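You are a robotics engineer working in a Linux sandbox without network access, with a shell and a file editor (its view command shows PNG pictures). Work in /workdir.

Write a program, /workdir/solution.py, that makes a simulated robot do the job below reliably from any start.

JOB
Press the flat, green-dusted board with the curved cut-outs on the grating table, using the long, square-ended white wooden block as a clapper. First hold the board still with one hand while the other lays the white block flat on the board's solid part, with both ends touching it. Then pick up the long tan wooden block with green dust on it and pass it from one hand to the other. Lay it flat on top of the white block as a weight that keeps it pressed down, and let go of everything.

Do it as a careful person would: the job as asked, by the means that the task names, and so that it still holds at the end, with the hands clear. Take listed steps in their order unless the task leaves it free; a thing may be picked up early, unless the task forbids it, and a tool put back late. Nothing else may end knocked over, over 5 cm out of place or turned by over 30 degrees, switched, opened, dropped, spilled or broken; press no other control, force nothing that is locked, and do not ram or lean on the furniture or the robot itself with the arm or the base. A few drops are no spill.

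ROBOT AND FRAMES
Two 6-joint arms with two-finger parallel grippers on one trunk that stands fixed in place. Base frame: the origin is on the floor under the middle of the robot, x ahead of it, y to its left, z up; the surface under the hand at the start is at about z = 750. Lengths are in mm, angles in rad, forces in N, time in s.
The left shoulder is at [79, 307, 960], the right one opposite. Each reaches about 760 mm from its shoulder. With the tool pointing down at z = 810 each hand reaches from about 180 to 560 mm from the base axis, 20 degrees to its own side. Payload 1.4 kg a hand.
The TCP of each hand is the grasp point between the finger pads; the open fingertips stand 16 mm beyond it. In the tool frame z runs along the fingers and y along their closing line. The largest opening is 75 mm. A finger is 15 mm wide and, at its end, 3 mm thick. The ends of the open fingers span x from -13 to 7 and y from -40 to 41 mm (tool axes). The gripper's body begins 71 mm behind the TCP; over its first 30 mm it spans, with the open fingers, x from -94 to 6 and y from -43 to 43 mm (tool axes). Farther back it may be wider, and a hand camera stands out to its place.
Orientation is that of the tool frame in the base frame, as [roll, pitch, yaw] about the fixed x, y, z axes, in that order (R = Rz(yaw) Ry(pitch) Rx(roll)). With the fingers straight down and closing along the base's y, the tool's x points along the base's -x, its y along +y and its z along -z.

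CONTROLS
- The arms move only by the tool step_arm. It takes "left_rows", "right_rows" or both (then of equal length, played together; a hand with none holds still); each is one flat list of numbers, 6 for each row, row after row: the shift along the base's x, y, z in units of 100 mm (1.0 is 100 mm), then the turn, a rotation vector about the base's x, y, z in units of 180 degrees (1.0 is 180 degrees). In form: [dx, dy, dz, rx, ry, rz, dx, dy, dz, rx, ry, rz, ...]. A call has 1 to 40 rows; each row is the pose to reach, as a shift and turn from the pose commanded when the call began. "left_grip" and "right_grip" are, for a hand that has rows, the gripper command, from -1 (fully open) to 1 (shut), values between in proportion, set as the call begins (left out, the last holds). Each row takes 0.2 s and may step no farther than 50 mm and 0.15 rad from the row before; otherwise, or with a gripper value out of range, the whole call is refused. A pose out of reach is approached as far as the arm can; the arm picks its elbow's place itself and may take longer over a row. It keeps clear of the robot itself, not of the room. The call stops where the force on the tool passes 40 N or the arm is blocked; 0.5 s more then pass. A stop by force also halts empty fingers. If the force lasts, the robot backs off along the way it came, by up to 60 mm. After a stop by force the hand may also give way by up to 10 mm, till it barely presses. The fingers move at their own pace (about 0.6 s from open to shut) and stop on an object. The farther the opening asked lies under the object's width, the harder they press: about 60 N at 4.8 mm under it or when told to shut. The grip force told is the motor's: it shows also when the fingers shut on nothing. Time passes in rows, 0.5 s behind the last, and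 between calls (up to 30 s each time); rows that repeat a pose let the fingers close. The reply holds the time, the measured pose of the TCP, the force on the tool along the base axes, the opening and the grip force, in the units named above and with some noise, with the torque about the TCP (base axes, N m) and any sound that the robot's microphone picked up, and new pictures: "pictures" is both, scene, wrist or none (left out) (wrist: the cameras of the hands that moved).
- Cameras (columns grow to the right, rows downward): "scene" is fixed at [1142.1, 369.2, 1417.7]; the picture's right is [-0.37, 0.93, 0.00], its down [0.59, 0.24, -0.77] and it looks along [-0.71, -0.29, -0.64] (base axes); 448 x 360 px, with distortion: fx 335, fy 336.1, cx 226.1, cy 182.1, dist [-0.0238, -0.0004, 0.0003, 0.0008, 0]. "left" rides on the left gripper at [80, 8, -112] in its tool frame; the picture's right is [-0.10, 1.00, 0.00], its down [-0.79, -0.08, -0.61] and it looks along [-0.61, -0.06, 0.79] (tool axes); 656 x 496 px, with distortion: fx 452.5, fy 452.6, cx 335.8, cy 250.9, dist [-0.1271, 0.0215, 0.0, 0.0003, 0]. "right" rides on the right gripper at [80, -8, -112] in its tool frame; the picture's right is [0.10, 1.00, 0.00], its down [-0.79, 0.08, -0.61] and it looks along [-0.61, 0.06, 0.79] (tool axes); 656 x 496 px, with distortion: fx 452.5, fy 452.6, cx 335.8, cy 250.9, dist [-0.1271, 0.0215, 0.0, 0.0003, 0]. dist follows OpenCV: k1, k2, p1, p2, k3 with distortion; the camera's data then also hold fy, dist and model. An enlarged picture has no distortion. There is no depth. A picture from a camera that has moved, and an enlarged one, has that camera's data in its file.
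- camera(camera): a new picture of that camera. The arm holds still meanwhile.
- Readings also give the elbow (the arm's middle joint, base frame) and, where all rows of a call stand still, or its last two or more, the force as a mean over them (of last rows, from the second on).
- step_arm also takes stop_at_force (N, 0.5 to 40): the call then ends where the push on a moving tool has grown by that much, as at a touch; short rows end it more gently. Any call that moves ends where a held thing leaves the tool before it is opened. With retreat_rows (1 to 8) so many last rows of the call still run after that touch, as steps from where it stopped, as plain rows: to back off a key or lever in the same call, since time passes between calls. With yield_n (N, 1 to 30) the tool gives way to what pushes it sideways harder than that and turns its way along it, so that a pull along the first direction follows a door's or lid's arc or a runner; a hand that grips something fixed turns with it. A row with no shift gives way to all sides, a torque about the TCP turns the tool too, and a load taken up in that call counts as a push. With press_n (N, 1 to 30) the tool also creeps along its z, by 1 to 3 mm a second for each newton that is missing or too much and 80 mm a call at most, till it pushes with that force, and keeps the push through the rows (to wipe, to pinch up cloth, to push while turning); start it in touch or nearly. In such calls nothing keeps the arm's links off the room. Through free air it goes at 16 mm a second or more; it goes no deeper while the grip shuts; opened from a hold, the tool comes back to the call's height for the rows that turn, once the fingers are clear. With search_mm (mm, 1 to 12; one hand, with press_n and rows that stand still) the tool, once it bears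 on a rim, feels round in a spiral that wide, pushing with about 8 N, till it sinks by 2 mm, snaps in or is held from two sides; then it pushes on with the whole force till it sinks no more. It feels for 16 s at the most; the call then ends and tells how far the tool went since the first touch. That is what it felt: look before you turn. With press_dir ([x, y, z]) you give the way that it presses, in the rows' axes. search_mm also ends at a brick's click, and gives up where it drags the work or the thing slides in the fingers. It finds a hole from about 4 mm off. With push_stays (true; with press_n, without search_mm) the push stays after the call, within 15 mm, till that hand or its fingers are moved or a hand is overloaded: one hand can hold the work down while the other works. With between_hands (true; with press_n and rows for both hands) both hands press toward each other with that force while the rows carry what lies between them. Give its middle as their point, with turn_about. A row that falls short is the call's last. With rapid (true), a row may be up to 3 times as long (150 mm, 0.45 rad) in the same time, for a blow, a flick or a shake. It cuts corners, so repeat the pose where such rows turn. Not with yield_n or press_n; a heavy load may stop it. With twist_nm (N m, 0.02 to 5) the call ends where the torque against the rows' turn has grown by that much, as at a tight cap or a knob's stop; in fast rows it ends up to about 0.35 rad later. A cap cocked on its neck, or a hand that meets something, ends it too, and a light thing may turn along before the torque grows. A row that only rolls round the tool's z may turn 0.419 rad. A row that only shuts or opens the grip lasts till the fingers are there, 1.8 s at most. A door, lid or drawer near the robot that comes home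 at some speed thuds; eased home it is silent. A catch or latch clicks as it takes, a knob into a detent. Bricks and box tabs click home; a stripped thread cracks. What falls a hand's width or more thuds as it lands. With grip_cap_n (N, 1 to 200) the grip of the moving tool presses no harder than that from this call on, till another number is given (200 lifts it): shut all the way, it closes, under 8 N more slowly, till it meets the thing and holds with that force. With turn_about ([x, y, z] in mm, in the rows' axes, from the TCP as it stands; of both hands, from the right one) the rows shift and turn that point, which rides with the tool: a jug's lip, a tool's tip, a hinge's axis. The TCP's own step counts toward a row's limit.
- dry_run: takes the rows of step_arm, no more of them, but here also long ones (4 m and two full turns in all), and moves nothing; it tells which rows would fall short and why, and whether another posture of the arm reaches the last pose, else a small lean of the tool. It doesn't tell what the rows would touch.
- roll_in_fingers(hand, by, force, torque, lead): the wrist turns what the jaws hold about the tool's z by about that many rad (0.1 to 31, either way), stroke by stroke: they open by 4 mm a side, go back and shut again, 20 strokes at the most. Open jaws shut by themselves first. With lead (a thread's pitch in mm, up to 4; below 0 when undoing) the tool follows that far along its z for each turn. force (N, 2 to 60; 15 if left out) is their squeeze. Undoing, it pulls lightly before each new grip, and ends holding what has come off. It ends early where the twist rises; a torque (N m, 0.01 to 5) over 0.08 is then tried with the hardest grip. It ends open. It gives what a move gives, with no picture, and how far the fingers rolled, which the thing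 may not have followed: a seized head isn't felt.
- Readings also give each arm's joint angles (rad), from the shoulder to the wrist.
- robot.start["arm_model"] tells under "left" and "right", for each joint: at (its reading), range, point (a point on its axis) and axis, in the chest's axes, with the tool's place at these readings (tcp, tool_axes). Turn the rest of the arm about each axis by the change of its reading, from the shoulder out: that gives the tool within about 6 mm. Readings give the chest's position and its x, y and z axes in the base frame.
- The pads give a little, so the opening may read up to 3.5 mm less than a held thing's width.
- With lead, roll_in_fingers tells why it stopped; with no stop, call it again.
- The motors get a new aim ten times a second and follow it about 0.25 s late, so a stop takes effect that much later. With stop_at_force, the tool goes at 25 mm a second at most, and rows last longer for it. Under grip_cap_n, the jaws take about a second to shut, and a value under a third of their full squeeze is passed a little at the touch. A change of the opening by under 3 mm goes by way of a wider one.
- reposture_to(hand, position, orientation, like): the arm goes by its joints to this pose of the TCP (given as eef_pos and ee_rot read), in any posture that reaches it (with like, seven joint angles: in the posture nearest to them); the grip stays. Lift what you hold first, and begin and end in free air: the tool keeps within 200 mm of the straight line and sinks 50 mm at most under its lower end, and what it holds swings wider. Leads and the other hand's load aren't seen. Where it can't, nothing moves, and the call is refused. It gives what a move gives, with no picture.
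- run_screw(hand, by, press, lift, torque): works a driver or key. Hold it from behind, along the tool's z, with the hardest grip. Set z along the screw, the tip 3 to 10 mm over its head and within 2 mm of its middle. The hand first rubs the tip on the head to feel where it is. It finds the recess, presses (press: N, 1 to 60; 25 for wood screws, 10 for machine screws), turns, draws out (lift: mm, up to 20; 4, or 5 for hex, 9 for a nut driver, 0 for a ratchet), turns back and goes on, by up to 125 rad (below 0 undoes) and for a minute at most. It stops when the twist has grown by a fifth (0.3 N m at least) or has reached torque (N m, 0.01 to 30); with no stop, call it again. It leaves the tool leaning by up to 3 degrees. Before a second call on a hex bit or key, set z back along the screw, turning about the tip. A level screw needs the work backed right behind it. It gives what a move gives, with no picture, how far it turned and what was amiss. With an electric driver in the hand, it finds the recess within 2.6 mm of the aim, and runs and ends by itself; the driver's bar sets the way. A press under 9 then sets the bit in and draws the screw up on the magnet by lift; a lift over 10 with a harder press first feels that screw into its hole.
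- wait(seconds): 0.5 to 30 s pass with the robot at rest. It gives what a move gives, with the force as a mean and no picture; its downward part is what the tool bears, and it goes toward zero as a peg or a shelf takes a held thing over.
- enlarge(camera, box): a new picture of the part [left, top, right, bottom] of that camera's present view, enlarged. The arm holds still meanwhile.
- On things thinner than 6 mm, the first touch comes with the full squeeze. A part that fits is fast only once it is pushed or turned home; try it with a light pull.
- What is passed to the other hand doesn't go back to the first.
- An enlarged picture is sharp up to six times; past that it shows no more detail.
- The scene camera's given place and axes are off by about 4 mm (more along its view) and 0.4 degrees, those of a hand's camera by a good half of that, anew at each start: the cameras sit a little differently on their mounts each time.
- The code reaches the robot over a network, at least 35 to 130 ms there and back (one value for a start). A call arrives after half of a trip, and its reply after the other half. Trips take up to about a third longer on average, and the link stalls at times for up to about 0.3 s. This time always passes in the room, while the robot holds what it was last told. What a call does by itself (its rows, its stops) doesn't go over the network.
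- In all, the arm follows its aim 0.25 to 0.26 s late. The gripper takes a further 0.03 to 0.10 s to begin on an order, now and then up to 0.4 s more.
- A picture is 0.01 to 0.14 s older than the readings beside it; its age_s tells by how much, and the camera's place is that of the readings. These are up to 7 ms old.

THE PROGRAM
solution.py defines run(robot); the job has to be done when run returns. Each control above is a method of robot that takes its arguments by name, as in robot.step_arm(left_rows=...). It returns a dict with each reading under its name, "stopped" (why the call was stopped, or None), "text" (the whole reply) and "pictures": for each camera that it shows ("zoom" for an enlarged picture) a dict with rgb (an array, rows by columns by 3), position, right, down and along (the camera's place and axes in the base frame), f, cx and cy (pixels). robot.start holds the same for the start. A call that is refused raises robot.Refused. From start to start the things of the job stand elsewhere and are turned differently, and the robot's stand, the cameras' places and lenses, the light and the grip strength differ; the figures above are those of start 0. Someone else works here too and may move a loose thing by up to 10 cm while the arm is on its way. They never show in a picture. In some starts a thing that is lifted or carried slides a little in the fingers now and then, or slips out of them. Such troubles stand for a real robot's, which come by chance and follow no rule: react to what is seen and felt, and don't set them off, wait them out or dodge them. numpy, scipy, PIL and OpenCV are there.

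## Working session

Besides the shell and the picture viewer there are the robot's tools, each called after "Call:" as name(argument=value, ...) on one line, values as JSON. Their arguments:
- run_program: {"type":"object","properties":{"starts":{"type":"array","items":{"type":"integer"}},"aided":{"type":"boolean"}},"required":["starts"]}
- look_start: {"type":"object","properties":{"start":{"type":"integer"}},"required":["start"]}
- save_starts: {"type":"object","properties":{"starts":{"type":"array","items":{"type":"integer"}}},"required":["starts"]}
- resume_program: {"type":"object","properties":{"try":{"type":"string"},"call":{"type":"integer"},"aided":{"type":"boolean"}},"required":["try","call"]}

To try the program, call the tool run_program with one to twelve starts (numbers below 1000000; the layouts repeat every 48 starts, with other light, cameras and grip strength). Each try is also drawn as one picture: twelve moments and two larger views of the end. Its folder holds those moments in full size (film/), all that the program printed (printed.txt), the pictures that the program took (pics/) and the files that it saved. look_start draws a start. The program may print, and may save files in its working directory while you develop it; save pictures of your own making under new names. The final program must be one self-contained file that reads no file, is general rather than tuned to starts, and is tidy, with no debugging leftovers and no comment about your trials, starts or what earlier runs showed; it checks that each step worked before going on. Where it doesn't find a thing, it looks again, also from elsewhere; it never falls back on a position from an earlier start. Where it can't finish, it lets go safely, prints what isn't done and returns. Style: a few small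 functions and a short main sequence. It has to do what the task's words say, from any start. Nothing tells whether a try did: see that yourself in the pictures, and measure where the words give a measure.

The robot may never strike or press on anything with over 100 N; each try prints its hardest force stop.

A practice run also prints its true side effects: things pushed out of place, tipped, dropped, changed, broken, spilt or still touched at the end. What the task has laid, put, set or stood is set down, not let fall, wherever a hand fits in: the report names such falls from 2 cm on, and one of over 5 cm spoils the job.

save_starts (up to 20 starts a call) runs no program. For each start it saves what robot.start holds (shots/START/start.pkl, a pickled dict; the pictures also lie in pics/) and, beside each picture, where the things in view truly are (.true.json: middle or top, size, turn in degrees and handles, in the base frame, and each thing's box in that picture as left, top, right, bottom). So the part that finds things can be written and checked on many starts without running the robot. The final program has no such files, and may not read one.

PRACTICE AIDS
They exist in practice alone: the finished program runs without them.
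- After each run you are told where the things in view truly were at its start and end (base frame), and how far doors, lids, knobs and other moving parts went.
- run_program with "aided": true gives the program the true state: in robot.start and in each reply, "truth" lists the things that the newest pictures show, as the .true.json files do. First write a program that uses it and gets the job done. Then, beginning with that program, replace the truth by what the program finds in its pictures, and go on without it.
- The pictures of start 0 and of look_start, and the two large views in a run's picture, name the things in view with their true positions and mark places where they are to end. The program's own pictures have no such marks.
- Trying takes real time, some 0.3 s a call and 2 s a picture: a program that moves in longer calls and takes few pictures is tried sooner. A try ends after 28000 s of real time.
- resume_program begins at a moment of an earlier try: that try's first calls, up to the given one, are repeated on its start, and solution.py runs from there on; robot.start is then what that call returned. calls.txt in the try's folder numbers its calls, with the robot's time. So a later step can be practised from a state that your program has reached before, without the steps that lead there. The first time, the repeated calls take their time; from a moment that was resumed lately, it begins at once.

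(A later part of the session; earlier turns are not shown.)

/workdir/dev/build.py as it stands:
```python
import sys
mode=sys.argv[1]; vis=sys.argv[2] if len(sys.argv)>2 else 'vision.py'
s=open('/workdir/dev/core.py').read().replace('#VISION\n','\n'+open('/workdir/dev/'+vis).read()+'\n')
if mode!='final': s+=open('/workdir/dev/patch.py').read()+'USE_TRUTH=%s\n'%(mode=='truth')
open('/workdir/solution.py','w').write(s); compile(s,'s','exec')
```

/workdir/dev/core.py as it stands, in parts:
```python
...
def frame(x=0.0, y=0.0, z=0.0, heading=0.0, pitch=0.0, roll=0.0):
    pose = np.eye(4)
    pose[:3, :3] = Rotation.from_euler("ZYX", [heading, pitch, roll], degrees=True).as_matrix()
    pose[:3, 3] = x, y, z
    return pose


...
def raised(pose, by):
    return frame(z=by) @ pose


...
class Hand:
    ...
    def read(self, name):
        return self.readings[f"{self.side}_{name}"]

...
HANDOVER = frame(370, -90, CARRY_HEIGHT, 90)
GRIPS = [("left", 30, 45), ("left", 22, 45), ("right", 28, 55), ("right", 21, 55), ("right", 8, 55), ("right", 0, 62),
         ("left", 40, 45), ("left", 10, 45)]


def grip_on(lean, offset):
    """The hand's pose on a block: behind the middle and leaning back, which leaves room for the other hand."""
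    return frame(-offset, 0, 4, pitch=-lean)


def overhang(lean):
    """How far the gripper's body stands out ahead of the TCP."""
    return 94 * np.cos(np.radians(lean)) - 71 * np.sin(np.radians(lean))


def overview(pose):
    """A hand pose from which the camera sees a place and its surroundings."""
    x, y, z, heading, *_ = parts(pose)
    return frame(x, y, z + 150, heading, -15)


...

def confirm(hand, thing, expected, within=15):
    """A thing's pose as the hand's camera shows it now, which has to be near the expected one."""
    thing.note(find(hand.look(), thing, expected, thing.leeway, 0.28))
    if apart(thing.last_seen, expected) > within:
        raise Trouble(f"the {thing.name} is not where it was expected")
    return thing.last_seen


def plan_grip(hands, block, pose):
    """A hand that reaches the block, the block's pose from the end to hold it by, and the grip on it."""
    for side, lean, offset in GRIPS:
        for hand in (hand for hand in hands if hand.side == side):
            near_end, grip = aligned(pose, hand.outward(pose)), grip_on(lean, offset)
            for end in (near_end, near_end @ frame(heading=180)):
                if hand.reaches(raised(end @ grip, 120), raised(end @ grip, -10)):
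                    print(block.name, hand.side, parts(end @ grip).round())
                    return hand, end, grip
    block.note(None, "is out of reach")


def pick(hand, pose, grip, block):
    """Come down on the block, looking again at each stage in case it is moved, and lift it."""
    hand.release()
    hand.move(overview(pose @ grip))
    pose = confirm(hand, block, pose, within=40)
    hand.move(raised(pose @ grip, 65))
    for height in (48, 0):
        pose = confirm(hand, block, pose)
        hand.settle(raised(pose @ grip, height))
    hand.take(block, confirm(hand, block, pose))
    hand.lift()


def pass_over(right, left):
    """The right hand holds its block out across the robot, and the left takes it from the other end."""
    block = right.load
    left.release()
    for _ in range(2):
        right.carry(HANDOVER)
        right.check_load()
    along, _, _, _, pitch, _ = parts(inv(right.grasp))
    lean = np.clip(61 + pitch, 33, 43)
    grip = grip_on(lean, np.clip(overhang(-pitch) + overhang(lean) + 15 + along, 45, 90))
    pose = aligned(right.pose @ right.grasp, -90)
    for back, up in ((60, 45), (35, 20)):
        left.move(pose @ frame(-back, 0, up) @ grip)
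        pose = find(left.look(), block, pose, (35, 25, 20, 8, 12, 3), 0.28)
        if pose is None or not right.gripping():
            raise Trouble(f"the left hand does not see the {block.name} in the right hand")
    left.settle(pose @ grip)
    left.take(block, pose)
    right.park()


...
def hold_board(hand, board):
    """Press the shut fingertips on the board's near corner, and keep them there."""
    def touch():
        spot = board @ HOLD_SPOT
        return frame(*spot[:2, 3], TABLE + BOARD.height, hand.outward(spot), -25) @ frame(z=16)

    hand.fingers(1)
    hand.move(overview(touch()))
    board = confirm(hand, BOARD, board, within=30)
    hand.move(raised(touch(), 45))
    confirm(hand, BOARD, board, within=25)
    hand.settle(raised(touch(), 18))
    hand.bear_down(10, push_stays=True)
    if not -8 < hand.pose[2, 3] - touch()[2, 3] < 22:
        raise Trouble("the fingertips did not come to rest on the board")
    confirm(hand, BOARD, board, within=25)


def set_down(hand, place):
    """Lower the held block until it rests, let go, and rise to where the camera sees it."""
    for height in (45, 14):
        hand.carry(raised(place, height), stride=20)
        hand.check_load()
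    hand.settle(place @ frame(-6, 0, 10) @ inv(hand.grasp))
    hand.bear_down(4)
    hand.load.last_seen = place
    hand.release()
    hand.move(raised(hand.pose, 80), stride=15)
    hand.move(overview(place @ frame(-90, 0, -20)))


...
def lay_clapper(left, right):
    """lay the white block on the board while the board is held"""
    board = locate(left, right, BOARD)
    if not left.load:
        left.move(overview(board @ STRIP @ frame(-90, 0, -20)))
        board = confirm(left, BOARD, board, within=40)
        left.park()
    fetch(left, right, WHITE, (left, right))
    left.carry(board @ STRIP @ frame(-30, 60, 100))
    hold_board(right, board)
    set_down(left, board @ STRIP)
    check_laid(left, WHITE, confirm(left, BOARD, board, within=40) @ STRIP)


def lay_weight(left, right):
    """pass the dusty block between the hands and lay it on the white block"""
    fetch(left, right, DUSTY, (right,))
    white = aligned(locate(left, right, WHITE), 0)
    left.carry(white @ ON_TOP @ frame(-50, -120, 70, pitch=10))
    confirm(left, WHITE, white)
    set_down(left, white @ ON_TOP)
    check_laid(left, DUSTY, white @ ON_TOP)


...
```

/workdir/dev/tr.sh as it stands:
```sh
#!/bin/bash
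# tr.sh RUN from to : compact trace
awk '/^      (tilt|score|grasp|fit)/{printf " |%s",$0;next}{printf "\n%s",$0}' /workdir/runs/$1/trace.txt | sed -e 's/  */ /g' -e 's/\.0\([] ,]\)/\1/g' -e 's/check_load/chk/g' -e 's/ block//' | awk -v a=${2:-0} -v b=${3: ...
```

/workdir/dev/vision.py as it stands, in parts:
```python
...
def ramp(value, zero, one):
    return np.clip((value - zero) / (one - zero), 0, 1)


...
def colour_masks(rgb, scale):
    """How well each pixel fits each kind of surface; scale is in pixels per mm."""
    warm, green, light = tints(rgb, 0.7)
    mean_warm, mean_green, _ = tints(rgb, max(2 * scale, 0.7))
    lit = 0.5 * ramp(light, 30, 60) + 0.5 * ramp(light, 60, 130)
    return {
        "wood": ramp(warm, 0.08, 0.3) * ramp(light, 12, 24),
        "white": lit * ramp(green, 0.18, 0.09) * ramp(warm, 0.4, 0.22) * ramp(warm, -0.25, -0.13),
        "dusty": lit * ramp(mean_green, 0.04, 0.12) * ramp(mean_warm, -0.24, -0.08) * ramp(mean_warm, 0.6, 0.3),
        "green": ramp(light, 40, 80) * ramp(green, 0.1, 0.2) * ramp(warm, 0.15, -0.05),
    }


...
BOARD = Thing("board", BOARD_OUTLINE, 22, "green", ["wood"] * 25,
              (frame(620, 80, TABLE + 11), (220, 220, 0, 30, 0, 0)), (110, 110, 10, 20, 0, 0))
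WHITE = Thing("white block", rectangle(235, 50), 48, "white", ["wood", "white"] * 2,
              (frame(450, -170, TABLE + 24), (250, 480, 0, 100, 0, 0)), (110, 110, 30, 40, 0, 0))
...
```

```bash
cd /workdir/dev && python3 - <<'E'
s=open('core.py').read()
s=s.replace('''GRIPS = [("left", 30, 45), ("left", 22, 45), ("right", 28, 55), ("right", 21, 55), ("right", 8, 55), ("right", 0, 62),
         ("left", 40, 45), ("left", 10, 45)]


def grip_on(lean, offset):
    """The hand's pose on a block: behind the middle and leaning back, which leaves room for the other hand."""
    return frame(-offset, 0, 4, pitch=-lean)
''','''ONLOOKER = frame(-125, 0, -20)
GRIPS = [("left", 30, 45), ("left", 22, 45), ("right", 28, 57), ("right", 21, 60), ("right", 8, 64), ("right", 0, 66),
         ("left", 40, 45), ("left", 10, 45), ("right", 0, 66, 8), ("right", 0, 66, -8)]


def grip_on(lean, offset, roll=0):
    """The hand's pose on a block: behind the middle and leaning back, which leaves room for the other hand."""
    return frame(-offset, 0, 4 + abs(roll) / 2, pitch=-lean, roll=roll)
''')
s=s.replace('''    """How far the gripper's body stands out ahead of the TCP."""
    return 94 * np.cos(np.radians(lean)) - 71 * np.sin(np.radians(lean))''','''    """How far a leaning gripper stands out ahead of its TCP."""
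    return 94 * np.cos(np.radians(lean)) - 48 * np.sin(np.radians(lean))''')
s=s.replace("for side, lean, offset in GRIPS:","for side, *style in GRIPS:").replace("grip_on(lean, offset)\n            for end","grip_on(*style)\n            for end")
s=s.replace("raised(end @ grip, 120), raised(end @ grip, -10)","raised(end @ grip, 60), raised(end @ grip, -10)")
s=s.replace("np.clip(61 + pitch, 33, 43)","np.clip(66 + pitch, 38, 43)").replace("+ 15 + along","+ 10 + along")
s=s.replace("within=15","within=25").replace(", within=25)\n    hand.settle",")\n    hand.settle").replace("    confirm(hand, BOARD, board, within=25)","    confirm(hand, BOARD, board)")
s=s.replace("overview(place @ frame(-90, 0, -20))","overview(place @ ONLOOKER)").replace("STRIP @ frame(-90, 0, -20)","STRIP @ ONLOOKER")
s=s.replace("    confirm(left, WHITE, white)\n","    confirm(left, WHITE, white, within=15)\n")
open('core.py','w').write(s)
v=open('vision.py').read()
v=v.replace('''    return {
        "wood"''','''    white = lit * ramp(green, 0.18, 0.09) * ramp(warm, 0.4, 0.22) * ramp(warm, -0.25, -0.13)
    bar = np.ones((2 * int(3 * scale) + 1,) * 2, np.uint8)
    return {
        "wood"''').replace('''"white": lit * ramp(green, 0.18, 0.09) * ramp(warm, 0.4, 0.22) * ramp(warm, -0.25, -0.13),''','''"white": cv2.morphologyEx(white, cv2.MORPH_OPEN, bar),''')
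open('vision.py','w').write(v)
E
python3 build.py vision; grep -n "within" core.py
```

```text
232:def confirm(hand, thing, expected, within=25):
235:    if apart(thing.last_seen, expected) > within:
256:    pose = confirm(hand, block, pose, within=40)
303:    board = confirm(hand, BOARD, board, within=30)
327:    along, across, up, turn, *_ = parts(inv(place) @ confirm(hand, block, place, within=60))
338:        board = confirm(left, BOARD, board, within=40)
344:    check_laid(left, WHITE, confirm(left, BOARD, board, within=40) @ STRIP)
352:    confirm(left, WHITE, white, within=15)
```

Call:
run_program(starts=[13,16,22,24,31,34,36,40], aided=true)

```text
start 13: the program ran to its end; ended at 178 s after 114 calls; force stops 0; side effects: none; picture: runs/016_start13/film.png
truly, at the start (base frame, mm): routed offcut middle [705.0, 107.0, 761.0], turned 180.0 degrees; white wooden block middle [367.0, -23.0, 774.0], turned 89.0 degrees; dusty wooden block middle [571.0, -314.0, 772.0], turned 85.0 degrees; thin wooden sliver middle [598.0, 33.0, 767.0], turned 102.0 degrees
truly, at the end (base frame, mm): routed offcut middle [705.0, 107.0, 761.0], turned 180.0 degrees; white wooden block middle [636.0, 233.0, 796.0], turned 173.0 degrees; dusty wooden block middle [636.0, 234.0, 842.0], turned 175.0 degrees; wood file middle [605.0, -598.0, 765.0], turned -81.0 degrees; medium hex key middle [524.0, -680.0, 754.0], turned -174.0 degrees; steel rule middle [428.0, -722.0, 751.0], turned 94.0 degrees
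white block left [376.  15. 778. -91. -30.   0.]
white block off [-4.6 -0.1  1.9  0.3]
dusty block right [ 578. -386.  776.   86.   -8.    0.]
dusty block off [-0.4  1.3  2.2  1.7]

start 16: the program ran to its end; ended at 174 s after 110 calls; force stops 0; side effects: none; picture: runs/016_start16/film.png
truly, at the start (base frame, mm): routed offcut middle [546.0, 108.0, 761.0], turned 180.0 degrees; white wooden block middle [373.0, -110.0, 774.0], turned -2.0 degrees; dusty wooden block middle [345.0, -197.0, 772.0], turned 4.0 degrees; thin wooden sliver middle [456.0, 55.0, 764.0], turned 180.0 degrees; wood file middle [445.0, -598.0, 765.0], turned -81.0 degrees; white foam scrap middle [525.0, -528.0, 764.0], turned -168.0 degrees
truly, at the end (base frame, mm): routed offcut middle [546.0, 108.0, 761.0], turned 180.0 degrees; white wooden block middle [477.0, 234.0, 796.0], turned -6.0 degrees; dusty wooden block middle [473.0, 231.0, 842.0], turned 173.0 degrees; wood file middle [445.0, -598.0, 765.0], turned -81.0 degrees; white foam scrap middle [525.0, -528.0, 764.0], turned -168.0 degrees; medium hex key middle [365.0, -680.0, 754.0], turned -174.0 degrees; thin wooden sliver middle [455.0, 58.0, 764.0], turned 180.0 degrees; steel rule middle [269.0, -722.0, 751.0], turned 94.0 degrees
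white block left [ 328. -116.  778.   -1.  -30.    0.]
white block off [-2.3 -3.2 -2.   1.1]
dusty block right [ 283. -206.  776.    5.   -8.    0.]
dusty block off [-4.5 -4.4  2.5 -1. ]

start 22: the program ran to its end; ended at 329 s after 192 calls; force stops 0; side effects: none; picture: runs/016_start22/film.png
truly, at the start (base frame, mm): routed offcut middle [534.0, 30.0, 761.0], turned 180.0 degrees; white wooden block middle [349.0, -236.0, 774.0], turned -7.0 degrees; dusty wooden block middle [242.0, -423.0, 772.0], turned 53.0 degrees; thin wooden sliver middle [426.0, -91.0, 764.0], turned 180.0 degrees; wood file middle [434.0, -675.0, 765.0], turned -81.0 degrees; white foam scrap middle [513.0, -605.0, 764.0], turned -168.0 degrees
truly, at the end (base frame, mm): routed offcut middle [535.0, -2.0, 761.0], turned -179.0 degrees; white wooden block middle [455.0, 119.0, 796.0], turned 174.0 degrees; dusty wooden block middle [455.0, 119.0, 842.0], turned -5.0 degrees; wood file middle [434.0, -675.0, 765.0], turned -81.0 degrees; white foam scrap middle [513.0, -605.0, 764.0], turned -168.0 degrees; thin wooden sliver middle [426.0, -91.0, 764.0], turned 180.0 degrees; medium hex key middle [353.0, -757.0, 754.0], turned -174.0 degrees
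white block right [ 285. -228.  778.   -7.   -8.    0.]
Trouble: the left hand does not get to its place.
Trouble: the left hand does not get to its place.
white block off [-11.6  -8.4  -1.9   0.1]
dusty block right [ 211. -466.  776.   54.  -28.    0.]
Trouble: the right hand does not get to its place.
dusty block right [ 282. -379.  777. -126.  -21.    0.]
dusty block off [-0.9  2.   2.3  1.5]

start 24: the program ran to its end; ended at 198 s after 118 calls; force stops 0; side effects: none; picture: runs/016_start24/film.png
truly, at the start (base frame, mm): routed offcut middle [732.0, 107.0, 761.0], turned 180.0 degrees; white wooden block middle [360.0, -71.0, 774.0], turned 86.0 degrees; dusty wooden block middle [467.0, -291.0, 772.0], turned -168.0 degrees
truly, at the end (base frame, mm): routed offcut middle [731.0, 107.0, 761.0], turned 180.0 degrees; white wooden block middle [666.0, 229.0, 796.0], turned 173.0 degrees; dusty wooden block middle [670.0, 229.0, 842.0], turned -6.0 degrees; wood file middle [632.0, -598.0, 765.0], turned -81.0 degrees; medium hex key middle [551.0, -680.0, 754.0], turned -174.0 degrees; steel rule middle [455.0, -722.0, 751.0], turned 94.0 degrees
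white block left [362. -33. 778. -94. -30.   0.]
Trouble: the white block is not where it was expected.
white block left [351.  21. 785. -94. -30.   0.]
white block off [ 0.9 -4.6 -0.5 -0.3]
dusty block right [ 410. -311.  776.   12.  -28.    0.]
dusty block off [ 8.   1.1 11.   1.6]

start 31: the program ran to its end; ended at 231 s after 135 calls; force stops 0; side effects: none; picture: runs/016_start31/film.png
truly, at the start (base frame, mm): routed offcut middle [584.0, 7.0, 761.0], turned -180.0 degrees; white wooden block middle [265.0, -298.0, 774.0], turned -73.0 degrees; dusty wooden block middle [428.0, -478.0, 772.0], turned -172.0 degrees; thin wooden sliver middle [476.0, -87.0, 764.0], turned 180.0 degrees
truly, at the end (base frame, mm): routed offcut middle [584.0, 7.0, 761.0], turned 180.0 degrees; white wooden block middle [516.0, 133.0, 796.0], turned 173.0 degrees; dusty wooden block middle [515.0, 132.0, 842.0], turned -6.0 degrees; wood file middle [484.0, -698.0, 765.0], turned -81.0 degrees; thin wooden sliver middle [476.0, -87.0, 764.0], turned 180.0 degrees; white foam scrap middle [563.0, -628.0, 764.0], turned -168.0 degrees
white block left [ 259. -254.  778.  -73.  -30.    0.]
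Trouble: the white block is not where it was expected.
white block right [ 305. -279.  782.  -73.  -28.    0.]
white block off [-2.8 -3.2  1.  -0.3]
dusty block right [ 383. -480.  776.    8.  -28.    0.]
dusty block off [-0.7  0.4  0.4  1.2]

start 34: the program ran to its end; ended at 311 s after 257 calls; force stops 0; side effects: white block on the floor; picture: runs/016_start34/film.png
truly, at the start (base frame, mm): routed offcut middle [630.0, 107.0, 761.0], turned 180.0 degrees; white wooden block middle [244.0, -109.0, 774.0], turned 102.0 degrees; dusty wooden block middle [423.0, -331.0, 772.0], turned -161.0 degrees; wood file middle [530.0, -598.0, 765.0], turned -81.0 degrees; thin wooden sliver middle [618.0, 65.0, 786.0], turned 180.0 degrees
truly, at the end (base frame, mm): routed offcut middle [630.0, 107.0, 761.0], turned 180.0 degrees; white wooden block middle [160.0, 842.0, 24.0], turned -134.0 degrees; dusty wooden block middle [423.0, -331.0, 772.0], turned -161.0 degrees; wood file middle [530.0, -598.0, 765.0], turned -81.0 degrees; white foam scrap middle [609.0, -528.0, 764.0], turned -168.0 degrees; medium hex key middle [449.0, -680.0, 754.0], turned -174.0 degrees; steel rule middle [353.0, -722.0, 751.0], turned 94.0 degrees
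white block right [ 251. -163.  778.  103.  -28.   -0.]
Trouble: the board is not where it was expected.
Trouble: the white block is not to be seen.
Trouble: the white block is out of reach.
Trouble: the white block is out of reach.
Trouble: the white block is out of reach.
Trouble: the white block is out of reach.
white block left [507.  99. 778. -90. -30.   0.]
Trouble: the white block is not to be seen.
Trouble: the white block is out of reach.
Trouble: the white block is out of reach.
Trouble: the white block is out of reach.
Not done: lay the white block on the board while the board is held.
Not done: pass the dusty block between the hands and lay it on the white block.

start 36: the program ran to its end; ended at 381 s after 243 calls; force stops 0; side effects: none; picture: runs/016_start36/film.png
truly, at the start (base frame, mm): routed offcut middle [671.0, 107.0, 761.0], turned 180.0 degrees; white wooden block middle [310.0, -45.0, 774.0], turned -97.0 degrees; dusty wooden block middle [383.0, -254.0, 772.0], turned -158.0 degrees; thin wooden sliver middle [546.0, 55.0, 764.0], turned 180.0 degrees
truly, at the end (base frame, mm): routed offcut middle [671.0, 107.0, 761.0], turned 180.0 degrees; white wooden block middle [593.0, 242.0, 796.0], turned -7.0 degrees; dusty wooden block middle [583.0, 254.0, 842.0], turned -5.0 degrees; wood file middle [570.0, -598.0, 765.0], turned -81.0 degrees; medium hex key middle [489.0, -680.0, 754.0], turned -174.0 degrees; white foam scrap middle [649.0, -528.0, 764.0], turned -168.0 degrees; steel rule middle [393.0, -722.0, 751.0], turned 94.0 degrees
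white block left [288.  -3. 778. -97. -30.   0.]
Trouble: the white block is not where it was expected.
white block left [339. -47. 773. -96. -30.   0.]
Trouble: the board is not to be seen.
white block off [-13.4   3.5  -2.    0.3]
dusty block right [ 309. -279.  776.   21.  -28.    0.]
dusty block off [-11.2  13.1   1.1   1.2]
Trouble: the dusty block does not lie in its place.
dusty block left [540. 258. 843.  -5. -30.   0.]
Trouble: the dusty block is not where it was expected.
dusty block left [540. 254. 842.  -5. -30.   0.]
Trouble: the dusty block is not where it was expected.
dusty block left [561. 257. 841.  -2. -30.   0.]
Trouble: the dusty block is not where it was expected.
dusty block left [575. 258. 840.  -2. -30.   0.]
Trouble: the dusty block is not where it was expected.
dusty block left [561. 259. 841.  -1. -30.  -0.]
Trouble: the dusty block is not where it was expected.
dusty block left [560. 258. 841.  -1. -30.  -0.]
Trouble: the dusty block is not where it was expected.
dusty block left [642. 255. 842.  -1. -40.  -0.]
Trouble: the dusty block is not where it was expected.
dusty block left [539. 251. 851.  -5. -30.   0.]
Trouble: the dusty block is not to be seen.
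dusty block left [532.  32. 776. -77. -30.   0.]
Trouble: the dusty block is not where it was expected.
Not done: pass the dusty block between the hands and lay it on the white block.

start 40: the program ran to its end; ended at 201 s after 123 calls; force stops 0; side effects: none; picture: runs/016_start40/film.png
truly, at the start (base frame, mm): routed offcut middle [659.0, 57.0, 761.0], turned 180.0 degrees; white wooden block middle [486.0, -214.0, 774.0], turned -18.0 degrees; dusty wooden block middle [423.0, -439.0, 772.0], turned -15.0 degrees; thin wooden sliver middle [576.0, -16.0, 764.0], turned 169.0 degrees
truly, at the end (base frame, mm): routed offcut middle [659.0, 57.0, 761.0], turned 180.0 degrees; white wooden block middle [593.0, 183.0, 796.0], turned 173.0 degrees; dusty wooden block middle [586.0, 181.0, 842.0], turned 173.0 degrees; wood file middle [559.0, -648.0, 765.0], turned -81.0 degrees; white foam scrap middle [638.0, -578.0, 764.0], turned -168.0 degrees; medium hex key middle [478.0, -730.0, 754.0], turned -174.0 degrees
white block right [ 426. -213.  778.  -17.  -28.    0.]
white block off [ 2.2 -2.9 -4.1 -0.4]
dusty block right [ 360. -437.  776.  -15.  -28.    0.]
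dusty block off [-8.6 -0.2  4.1  0.2]
```

```bash
cd /workdir/dev && ./tr.sh 016_start34 0 66 270
```

```text
 1 1 make_room/park/move R p[336.7 -207.8 954.5] F[-0.2 0 -0.1] w74.9 0 
 2 2.8 make_room/park/move R p[321.1 -379.8 989.8] F[-0.5 1.5 -0.1] w74.9 0 
 3 3.8 make_room/park/move L p[276.4 442 1008.7] F[0.5 0.7 -0.9] w75 0 
 4 4.9 make_room/park/move L p[316.6 380.9 990.4] F[-3.6 -1 -0.9] w75 0 | fit locate board 0.45 [623 111.3 761 -0.8 0 0] err [-7 4.3 0 -0.8] tilt 0
 6 8.2 move L p[430.9 252.5 928.2] F[-5.5 1.3 -0.5] w75 0 | tilt [-0.8 -0.6 -3.5] 193 | fit confirm board 0.62 [638.6 106.3 753.3 -0.5 0 0] err [8.6 -0.7 -7.7 -0.5] tilt 0
 8 11.4 park/move L p[426.3 252.1 941.4] F[1.8 0.2 -2.7] w75 0 
 9 13 park/move L p[320 378.1 989.3] F[-1.6 0.2 -3.3] w75 0 | fit locate white 0.44 [237.9 -107.1 774 -77.1 0 0] err [-6.1 1.9 0 0.9] tilt 0
 dry left hand would fall short: row 5 (row 5: the arm would meet the robot's body; short by 44 mm and 0 rad; no clear posture reaches the last pose from here; i
 dry left hand would fall short: row 3, 4, 5 (row 3: joint 6 at its end (1 is at the shoulder); short by 78 mm and 0.262 rad; no clear posture reaches the last pos
 dry left hand would fall short: row 5 (row 5: the arm would meet the robot's body; short by 35 mm and 0 rad; no clear posture reaches the last pose from here; i
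 dry left hand would fall short: row 3, 4, 5 (row 3: joint 6 at its end (1 is at the shoulder); short by 69 mm and 0.244 rad; no clear posture reaches the last pos
white right [ 251. -163. 778. 103. -28. -0.]
 16 15.6 pick/release/fingers R p[321.1 -380.1 990] F[-1.3 0.6 -1.2] w74.9 0 
 17 19.2 pick/move R p[250.2 -162.2 931] F[0 -3 0.2] w74.9 0 | tilt [-2.5 3.1 2.9] 157 | fit pick white 0.97 [239.2 -99.5 779.9 101.8 0 0] err [-4.8 9.5 5.9 -0.2] tilt 0
 19 22.3 pick/move R p[252 -153.2 849.6] F[-0.4 -0.2 3.4] w74.9 0 | tilt [-2.1 2.5 2.9] 471 | fit pick white 0.96 [239.6 -99.2 780 101.7 0 0] err [-4.4 9.8 6 -0.3] tilt 0
 21 25.5 pick/settle R p[249.8 -157.1 830.1] F[-2.8 -1.5 1.6] w74.9 0 
 22 26.3 pick/settle R p[248.3 -156.7 828.9] F[-3.1 -3 0.1] w74.9 0 
 23 27 pick/settle R p[252.9 -153.7 832.4] F[-1.4 -1.9 -1.4] w74.9 0 | tilt [-2. 2.6 2.6] 509 | fit pick white 0.95 [239.1 -99.7 779.8 101.7 0 0] err [-4.9 9.3 5.8 -0.3] tilt 0
 25 31.4 pick/settle R p[252.8 -153.6 786.6] F[-0.9 -0.6 2.2] w74.9 0 
 26 32.3 pick/settle R p[250.8 -155.5 783.1] F[-1.6 -1.2 2.7] w74.9 0 | tilt [-2.1 2.6 2.8] 487 | fit pick white 0.68 [238.6 -99.4 778.3 101.7 0 0] err [-5.4 9.6 4.3 -0.3] tilt 0
 28 35.7 pick/take/fingers R p[250.4 -155.6 782.6] F[-0.9 -0.4 2.5] w49.7 51 | tilt [-2.1 2.7 2.9] 260 | fit take white 0.62 [238.7 -99.1 778.4 101.9 -0.1 -0.1] err [-5.3 9.9 4.4 -0.1] tilt 0 | grasp [-57.7 0.2 4.4 0.1 -27.7 0.3]
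 30 38.7 pick/lift/carry/move R p[243.9 -162.9 888.7] F[3 0.9 -4.7] w49.7 51 
 31 39.5 pass_over/release/fingers L p[320.4 379.1 991] F[2 0.7 -0.6] w75 0 
 32 41.2 pass_over/carry/move R p[368.4 -148.1 891] F[-8 -0.7 -5.1] w49.7 51 | tilt [-1.8 3.1 3. ] 408 | fit pass_over white 0.53 [367.7 -90.5 882.2 90.8 3.5 0.1] err [-2.3 5.5 4.2 -0.2] tilt 4 | grasp [-58. 0.1 5.2 0.1 -30.6 0.2]
 34 43.5 pass_over/carry/move R p[372.1 -148.4 888.6] F[2.9 1.7 -2.6] w49.7 51 | tilt [-1.8 3.1 2.9] 409 | fit pass_over white 0.43 [373 -90.3 882.9 89.4 0.9 0] err [-2 5.7 4.9 -0.6] tilt 1 | grasp [-58.2 0.3 4.8 0.2 -30.9 0.3]
 36 48.2 pass_over/move L p[376.2 25 933.6] F[-5.6 3.6 -1.8] w75 0 | tilt [-0.6 -2.4 -2.9] 1825 | fit pass_over white 0.85 [372.5 -100.7 875.6 -90 -1 0] err [-2.5 -4.7 -2.4 0] tilt 1
 38 50.7 pass_over/move L p[369.9 -13.5 902.1] F[-4 3.7 -1.3] w75 0 | tilt [-0.6 -2.3 -3. ] 1410 | fit pass_over white 0.79 [371.8 -101.5 876.5 -89.9 -0.9 0] err [-3.2 -5.5 -0.5 0.1] tilt 1
 40 54.9 pass_over/settle L p[371 -49.2 878.5] F[-0.7 1.2 0] w75 0 
 41 56.4 pass_over/take/fingers L p[373.3 -51.1 879.7] F[-3.1 2.2 0] w49.7 51 | tilt [-0.4 -2.3 -3.1] 574 | fit take white 0.64 [371.5 -102.7 877.4 -90.1 -1 0.2] err [-3.5 -6.7 0.4 -0.1] tilt 1 | grasp [-51.5 1.7 3.2 0. -38.4 -0. ]
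 43 58.6 pass_over/park/release/fingers R p[372.9 -144.4 890.2] F[0.3 1.3 -1.5] w74.9 0 
 44 60 pass_over/park/move R p[376.3 -175.1 943.4] F[0.9 1 -1.4] w74.9 0 
 45 63.4 pass_over/park/move R p[321.2 -375 994.3] F[-2.3 1.8 -2.8] w74.9 0 | tilt [-0.4 -2.1 -3.2] 660 | fit chk white 0.54 [367.3 -95.9 866.7 -89.9 1.3 -1.2] err [-3.7 -5.9 0.7 0.1] tilt 2 | grasp [-51. 1.6 2.9 0. -38.5 0.1]
 47 68.2 carry/move L p[483.4 293 881.7] F[-9.1 -0.2 -3.3] w49.7 51 
 48 69.4 hold_board/fingers R p[321.4 -375.4 994.9] F[-1.7 1.2 -0.4] w0.1 39 
 49 72.4 hold_board/move R p[430.6 1.1 941] F[-8.4 -6.3 -3.7] w0.1 39 | tilt [-4.5 3. 3.1] 129 | fit hold_board board 0.41 [626.6 137.6 763.3 0.5 0 0] err [-3.4 30.6 2.3 0.5] tilt 0
Trouble: the board is not where it was expected.
 51 75.1 make_room/park/move R p[426.7 -0.2 944.7] F[-3.7 -3.7 -2.2] w0.1 39 
 52 78.1 make_room/park/move R p[316.7 -378.5 991.6] F[-3 2.2 -1.4] w0.1 40 
 53 78.9 make_room/lift/carry/move L p[484 293.4 886.4] F[2.5 -2 -5.9] w49.7 51 | tilt [-0.1 0.2 -4.8] 43 | fit chk white 0.67 [534.1 285.1 878.7 -8.5 4.3 -0.3] err [6.1 -1.9 -4.3 -0.5] tilt 4 | grasp [-51.2 0.7 3.8 -0.1 -38.7 0.4]
 55 81.1 carry/move L p[483.4 327.6 910] F[6.1 0.1 -4] w49.7 51 
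 56 81.9 hold_board/fingers R p[316.9 -378.5 991.7] F[-2.9 2 -1.9] w0.1 40 
 57 85 hold_board/move R p[421.3 26.7 939] F[-8.5 -7.5 -2] w0.1 40 | tilt [-4.6 2.8 3.2] 231 | fit hold_board board 0.49 [623.3 128.9 768.6 -0.9 0 0] err [-6.7 21.9 7.6 -0.9] tilt 0
 59 88.8 hold_board/move R p[407.8 26.8 825.1] F[7.9 5.7 -1.3] w0.1 39 | tilt [-5.1 2.2 3. ] 228 | fit hold_board board 0.56 [617.5 123.5 776.1 -0.8 0 0] err [-12.5 16.5 15.1 -0.8] tilt 0
 61 92.3 hold_board/settle R p[415.2 32.8 816.1] F[-0.1 -0.2 3.1] w0.1 39 
 62 93.4 hold_board/settle R p[412 29.1 803.8] F[-0.8 0.3 2.5] w0.1 40 
 63 96 hold_board/bear_down R p[411.9 29.5 800.6] F[-1.8 -0.1 10.6] w0.1 39 
 64 98.5 hold_board/bear_down R p[412 29.4 800.3] F[-2.5 -0.4 13.2] w0.1 39 | tilt [-5. 1.9 3.1] 170 | fit hold_board board 0.51 [619.8 116.1 772.4 -2.4 0 0] err [-10.2 9.1 11.4 -2.4] tilt 0
 66 102.6 set_down/carry/move L p[501.9 269.9 851.4] F[-3.5 0.2 -0.5] w49.7 51 | tilt [ 1.4 -0.5 -3.5] 28 | fit set_down white 0.56 [552.4 263.6 843.8 -6.2 4.1 0.3] err [6.4 -4.4 -4.2 -1.2] tilt 4 | grasp [-51.3 0.9 3.9 -0.1 -43.5 0.6]
```

View /workdir/runs/016_start34/film.png

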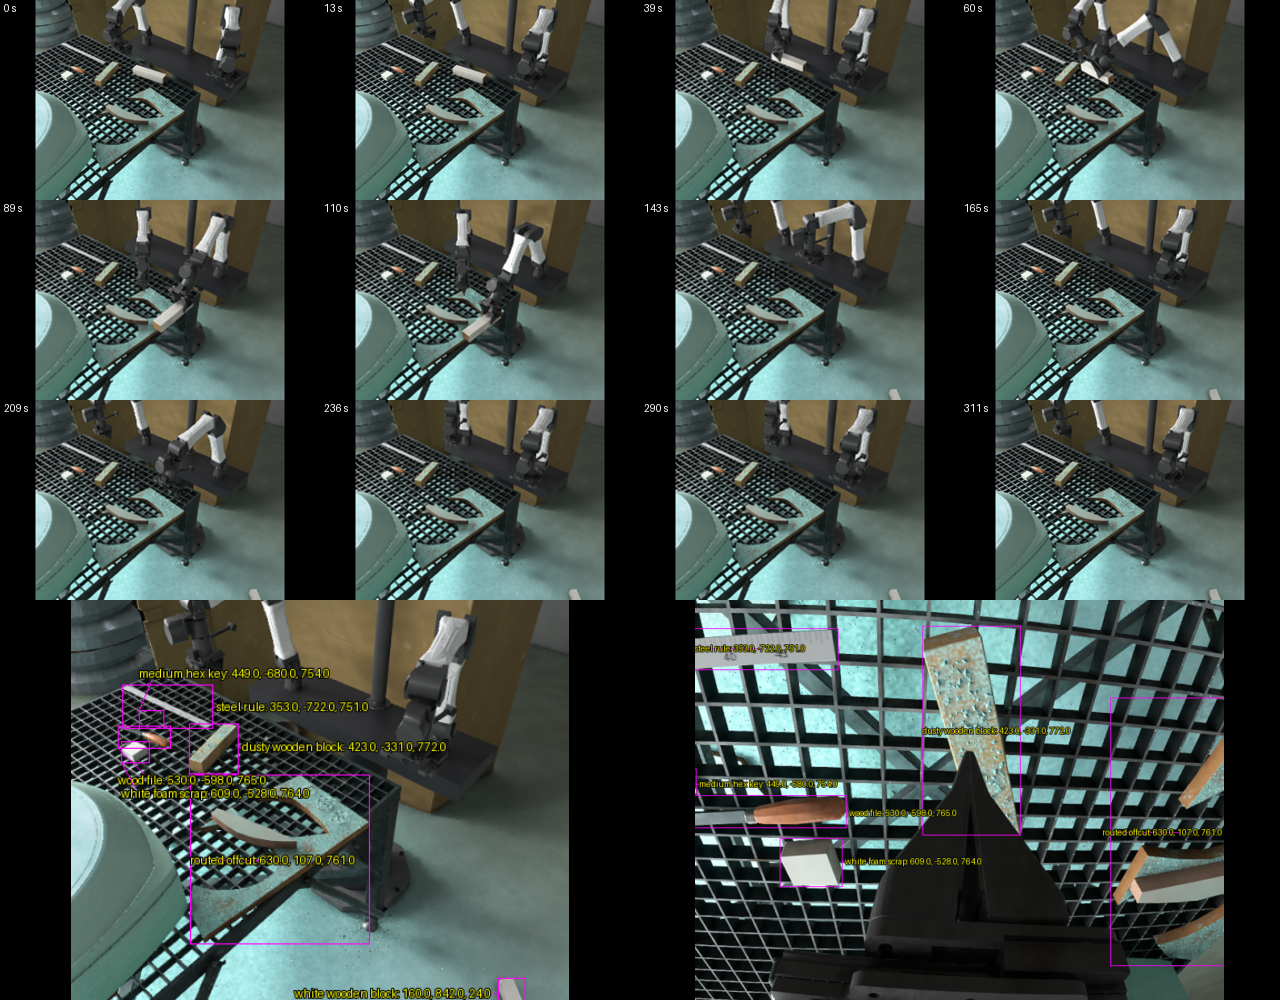

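```bash
cd /workdir/dev && ./tr.sh 016_start22 44 140 250 | sed -e 's/| tilt \[[^]]*\] [0-9]*//' | grep -v "park/move"
```

```text
 44 56.8 pass_over/park/release/fingers R p[370.4 -146.6 892.5] F[1.7 -0.4 -1.3] w75 0 
 48 65.6 carry/move L p[380 226.6 869.9] F[5.5 -1.5 -0.1] w49.9 52 
 49 66.8 hold_board/fingers R p[321.2 -378.8 996.7] F[-0.7 1.3 -0.3] w0 40 
 50 69.5 hold_board/move R p[331.3 -69.1 936] F[1 0 1] w0 40  | fit hold_board board 0.60 [530.6 42.1 761 -1.1 0 0] err [-3.4 12.1 -0 -1.1] tilt 0
 52 72.7 hold_board/move R p[323.5 -55.8 837.6] F[0.6 -0.8 2.3] w0 41  | fit hold_board board 0.60 [530.3 43 765.5 -1.1 0 0] err [-3.7 13 4.5 -1.1] tilt 0
 54 76.7 hold_board/settle R p[318.7 -58.7 800.8] F[0.8 0.2 2.6] w0 40 
 55 77.7 hold_board/settle R p[318.4 -59.2 800.8] F[-2.1 0.3 -0.2] w0 40 
 56 78.5 hold_board/settle R p[315.8 -61.7 800.4] F[-0.6 -0.4 -2.8] w0 40 
 57 79.4 hold_board/settle R p[317.6 -59.1 802.9] F[0.6 2.3 -3.9] w0 40 
 58 82 hold_board/bear_down R p[322.6 -54.5 793.8] F[-2.9 -3 11.5] w0 40 
 59 84.6 hold_board/bear_down R p[322.7 -54.6 793.7] F[-2.6 -2.6 13.3] w0 40  | fit hold_board board 0.62 [531.6 37.3 762.9 -0.6 0 0] err [-2.4 7.3 1.9 -0.6] tilt 0
 61 88 set_down/carry/move L p[418 192.1 834.8] F[-6.4 6.3 1.3] w49.9 52  | fit set_down white 0.43 [471.4 188.1 860.2 -0.4 -3 8.5] err [-8.6 -6.9 47.2 -1.4] tilt 20 | grasp [-54.7 0.2 -22.9 0.5 -33.8 -2.4]
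 63 91.2 set_down/carry/move L p[456.6 191.2 803.4] F[-6.8 10 10.6] w49.9 51  | fit set_down white 0.44 [527.6 193.7 836.5 0.5 -7.8 3.5] err [3.6 -2.3 42.5 0.5] tilt 10 | grasp [-74.8 -3.4 -22.9 -0.9 -33.8 -1.1]
 65 94.9 set_down/settle L p[455.2 196.6 799.2] F[-1.1 1 1.9] w49.9 52 ["stopped in row 6 (left hand): the force on the tool changed by as much as was asked; the commanded pose now lies on the row's line, as far along as the tool got"]
 66 98.4 set_down/settle L p[442.3 193.6 800.2] F[6.5 7.8 2.7] w49.9 52 
 67 101.5 set_down/settle L p[439 199.8 798.7] F[-1.4 -0.6 0.3] w49.9 52 ["stopped in row 6 (left hand): the force on the tool changed by as much as was asked; the commanded pose now lies on the row's line, as far along as the tool got"]
 68 104.5 set_down/settle L p[436.8 197.5 797.9] F[5.7 7.1 3.2] w49.9 52 
Trouble: the left hand does not get to its place.
 71 110.7 make_room/lift/carry/move L p[381.8 181.5 838.4] F[-1 2.9 -0.2] w49.9 52  | fit chk white 0.22 [447.2 176.3 824.9 -7.4 12.7 -2.6] err [4.2 0.3 10.9 -1.4] tilt 19 | grasp [-66.9 -3.2 -1.3 0.4 -36.6 1.8]
 73 113.8 carry/move L p[370.4 207.2 900.5] F[5.8 -1.6 -2.1] w49.9 52 
 74 114.6 hold_board/fingers R p[322 -376.8 991.9] F[-3.5 1.8 -1.9] w0 40 
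 75 117.2 hold_board/move R p[320.4 -68.1 938.6] F[0 -0.7 -0.4] w0 41  | fit hold_board board 0.65 [532.3 15 759.4 0.1 0 0] err [-2.7 17 -1.6 -0.9] tilt 0
 77 120.8 hold_board/move R p[325.9 -84.9 836.1] F[2.2 1.8 1.4] w0 40  | fit hold_board board 0.54 [533.6 9.5 764.6 0.3 0 0] err [-1.4 11.5 3.6 -0.7] tilt 0
 79 125.1 hold_board/settle R p[318.7 -91.2 801.7] F[2.2 1.5 1.1] w0 41 
 80 125.9 hold_board/settle R p[321.8 -91.9 802.3] F[-2.6 1.1 0.2] w0 41 
 81 126.7 hold_board/settle R p[322.4 -90.5 803.5] F[-2 -1.9 -0.4] w0 40 
 82 129.3 hold_board/bear_down R p[326.1 -88.2 793.4] F[-3.1 -2.6 12.3] w0 40 
 83 131.9 hold_board/bear_down R p[325.9 -87.8 793.4] F[-2.2 -2.9 12.6] w0 40  | fit hold_board board 0.55 [533.3 2.5 765 0.2 0 0] err [-1.7 4.5 4 -0.8] tilt 0
 85 135.6 set_down/carry/move L p[390 169.1 840] F[-2.3 4 -0.7] w49.9 52  | fit set_down white 0.37 [434.4 162.3 865.5 -5.1 -2.2 2.8] err [-18.6 1.3 39.5 0.9] tilt 11 | grasp [-45.7 1.7 -23.8 -1.2 -33.7 -0.7]
 87 138.1 set_down/carry/move L p[441.7 160.1 810.5] F[-4.3 2.2 1.8] w49.9 52  | fit set_down white 0.36 [510.9 156.7 841.9 -5.7 -6.7 0] err [3.9 6.7 36.9 1.3] tilt 5 | grasp [-72.4 -3.5 -23.1 0.2 -33.8 -2.3]
 89 142.6 set_down/settle L p[411.5 162.3 796.3] F[3.9 -1 2.6] w49.9 52 
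 90 144.4 set_down/settle L p[405.8 162.4 795.9] F[5.6 0.6 4.4] w49.9 52 
 91 145.9 set_down/settle L p[403.7 162.8 794.5] F[4.8 2.5 7] w49.9 52 
 92 147.4 set_down/settle L p[403.1 162.8 794.3] F[1.6 3.2 12.8] w49.9 51 
Trouble: the left hand does not get to its place.
 95 153.8 make_room/lift/carry/move L p[319 182.5 820.8] F[0.5 -0.4 -3.2] w49.8 54  | fit chk white 0.84 [387.6 174.3 804.6 -9.1 5.7 -0.6] err [3.6 3.3 -3.4 -0.1] tilt 6 | grasp [-70.3 -2.8 9.3 0. -21.3 -0. ]
 97 157 carry/move L p[351.1 192.9 898.9] F[5 -1.7 -3.8] w49.8 54 
 98 157.8 hold_board/fingers R p[320.4 -377.1 996.2] F[-2.8 0.8 -2.1] w0 40 
 99 160.2 hold_board/move R p[322.1 -106.6 933.1] F[-1.5 -1.8 0.3] w0 40  | fit hold_board board 0.48 [535.3 9.6 763.1 -0.3 0 0] err [0.3 11.6 2.1 -1.3] tilt 0
101 163.3 hold_board/move R p[330 -89.9 838.4] F[1.1 -0.4 2.1] w0 40  | fit hold_board board 0.55 [530 8.5 765.8 -0.3 0 0] err [-5 10.5 4.8 -1.3] tilt 0
103 166.9 hold_board/settle R p[324.3 -94.7 802.6] F[-2.2 -1.7 2.7] w0 40 
104 169.5 hold_board/bear_down R p[324.6 -93.6 793.6] F[-3.5 -2.8 11.9] w0 41 
105 172.1 hold_board/bear_down R p[324.6 -93.6 793.5] F[-2.8 -3.2 13.6] w0 41  | fit hold_board board 0.37 [533.4 2 765.6 -0.3 0 0] err [-1.6 4 4.6 -1.3] tilt 0
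107 175.5 set_down/carry/move L p[388.1 133.4 858] F[-6.6 3.9 -2.6] w49.8 54  | fit set_down white 0.87 [458.4 128.4 847.5 -6.2 1 0] err [5.4 3.4 -3.5 -0.2] tilt 1 | grasp [-70.6 -2.6 9.3 -0.1 -21.4 0.1]
109 177.8 set_down/carry/move L p[396.3 129.2 825.4] F[-1.2 1.4 -1] w49.8 54  | fit set_down white 0.87 [466.7 124.4 817 -5.9 -0.6 0.1] err [4.7 3.4 -3 0.1] tilt 0 | grasp [-70.4 -2.4 9.2 0. -21.5 0.2]
111 180.4 set_down/settle L p[384.5 130.2 815.9] F[2.4 -1.9 -2.6] w49.8 54 
112 181.2 set_down/settle L p[385.1 131.1 815.9] F[3.4 -2.7 -4.6] w49.8 54 
113 182 set_down/settle L p[385.2 130 817.1] F[0 -0.9 -5.4] w49.8 54 
114 184.6 set_down/bear_down L p[389.4 127.8 801.8] F[-0.3 -0.1 2.6] w49.8 54 
115 187.2 set_down/bear_down L p[390 127.3 800.9] F[-1.3 0 4.6] w49.8 54 
116 188.7 set_down/release/fingers L p[389.6 127.4 801.1] F[-0.1 0.1 0.6] w74.5 0 
117 190.5 set_down/move L p[398.1 124.3 871.7] F[0.2 0.8 -2.1] w74.5 0 
118 191.7 set_down/move L p[340.6 140.3 932.6] F[-0.6 0.6 -0.9] w74.5 0  | fit confirm board 0.53 [541.8 6.6 759.6 -0.3 0 0] err [6.8 8.6 -1.4 -1.3] tilt 0 | tilt [-0.9 -1. -1.3] 352 | fit check_laid white 0.99 [460.1 123 7
white off [-11.6 -8.4 -1.9 0.1]
dusty right [ 211. -466. 776. 54. -28. 0.]
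127 208.7 pick/release/fingers R p[319.5 -377.6 994.6] F[-2.3 1.3 -1.2] w74.4 0 
128 210.9 pick/move R p[214.1 -468.3 928.1] F[0.3 2.1 1.9] w74.4 0  | fit pick dusty 0.85 [240.2 -435.6 773.9 53.4 0 0] err [-1.8 -12.6 1.9 0.4] tilt 0
130 213.8 pick/move R p[206 -479.2 841.9] F[0.3 2.1 0.8] w74.4 0  | fit pick dusty 0.81 [244.2 -429.7 773.2 53.6 0 0] err [2.2 -6.7 1.2 0.6] tilt 0
132 216.6 pick/settle R p[209 -476.4 824.4] F[-1.5 -0.4 1.4] w74.4 0  | fit pick dusty 0.64 [246.9 -427 773.1 53.7 0 0] err [4.9 -4 1.1 0.7] tilt 0
134 220.1 pick/settle R p[210.9 -476.3 801.1] F[-0.8 -0.5 1.4] w74.4 0 ["right hand out of reach, approached as far as the arm can: row 4 (row 4: the arm would meet the robot's body; short by 12 mm and 0 rad)"]
135 220.9 pick/settle R p[210.9 -476.2 801.1] F[-0.4 -0.3 1.6] w74.4 0 ["right hand out of reach, approached as far as the arm can: row 1 (row 1: the arm would meet the robot's body; short by 8 mm and 0 rad)"]
136 221.7 pick/settle R p[210.9 -476.2 801.1] F[-1.7 -0.1 1.3] w74.4 0 ["right hand out of reach, approached as far as the arm can: row 1 (row 1: the arm would meet the robot's body; short by 8 mm and 0 rad)"]
137 222.5 pick/settle R p[210.9 -476.1 801] F[-0.1 -1.1 1.4] w74.4 0 ["right hand out of reach, approached as far as the arm can: row 1 (row 1: the arm would meet the robot's body; short by 9 mm and 0 rad)"]
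Trouble: the right hand does not get to its place.
```

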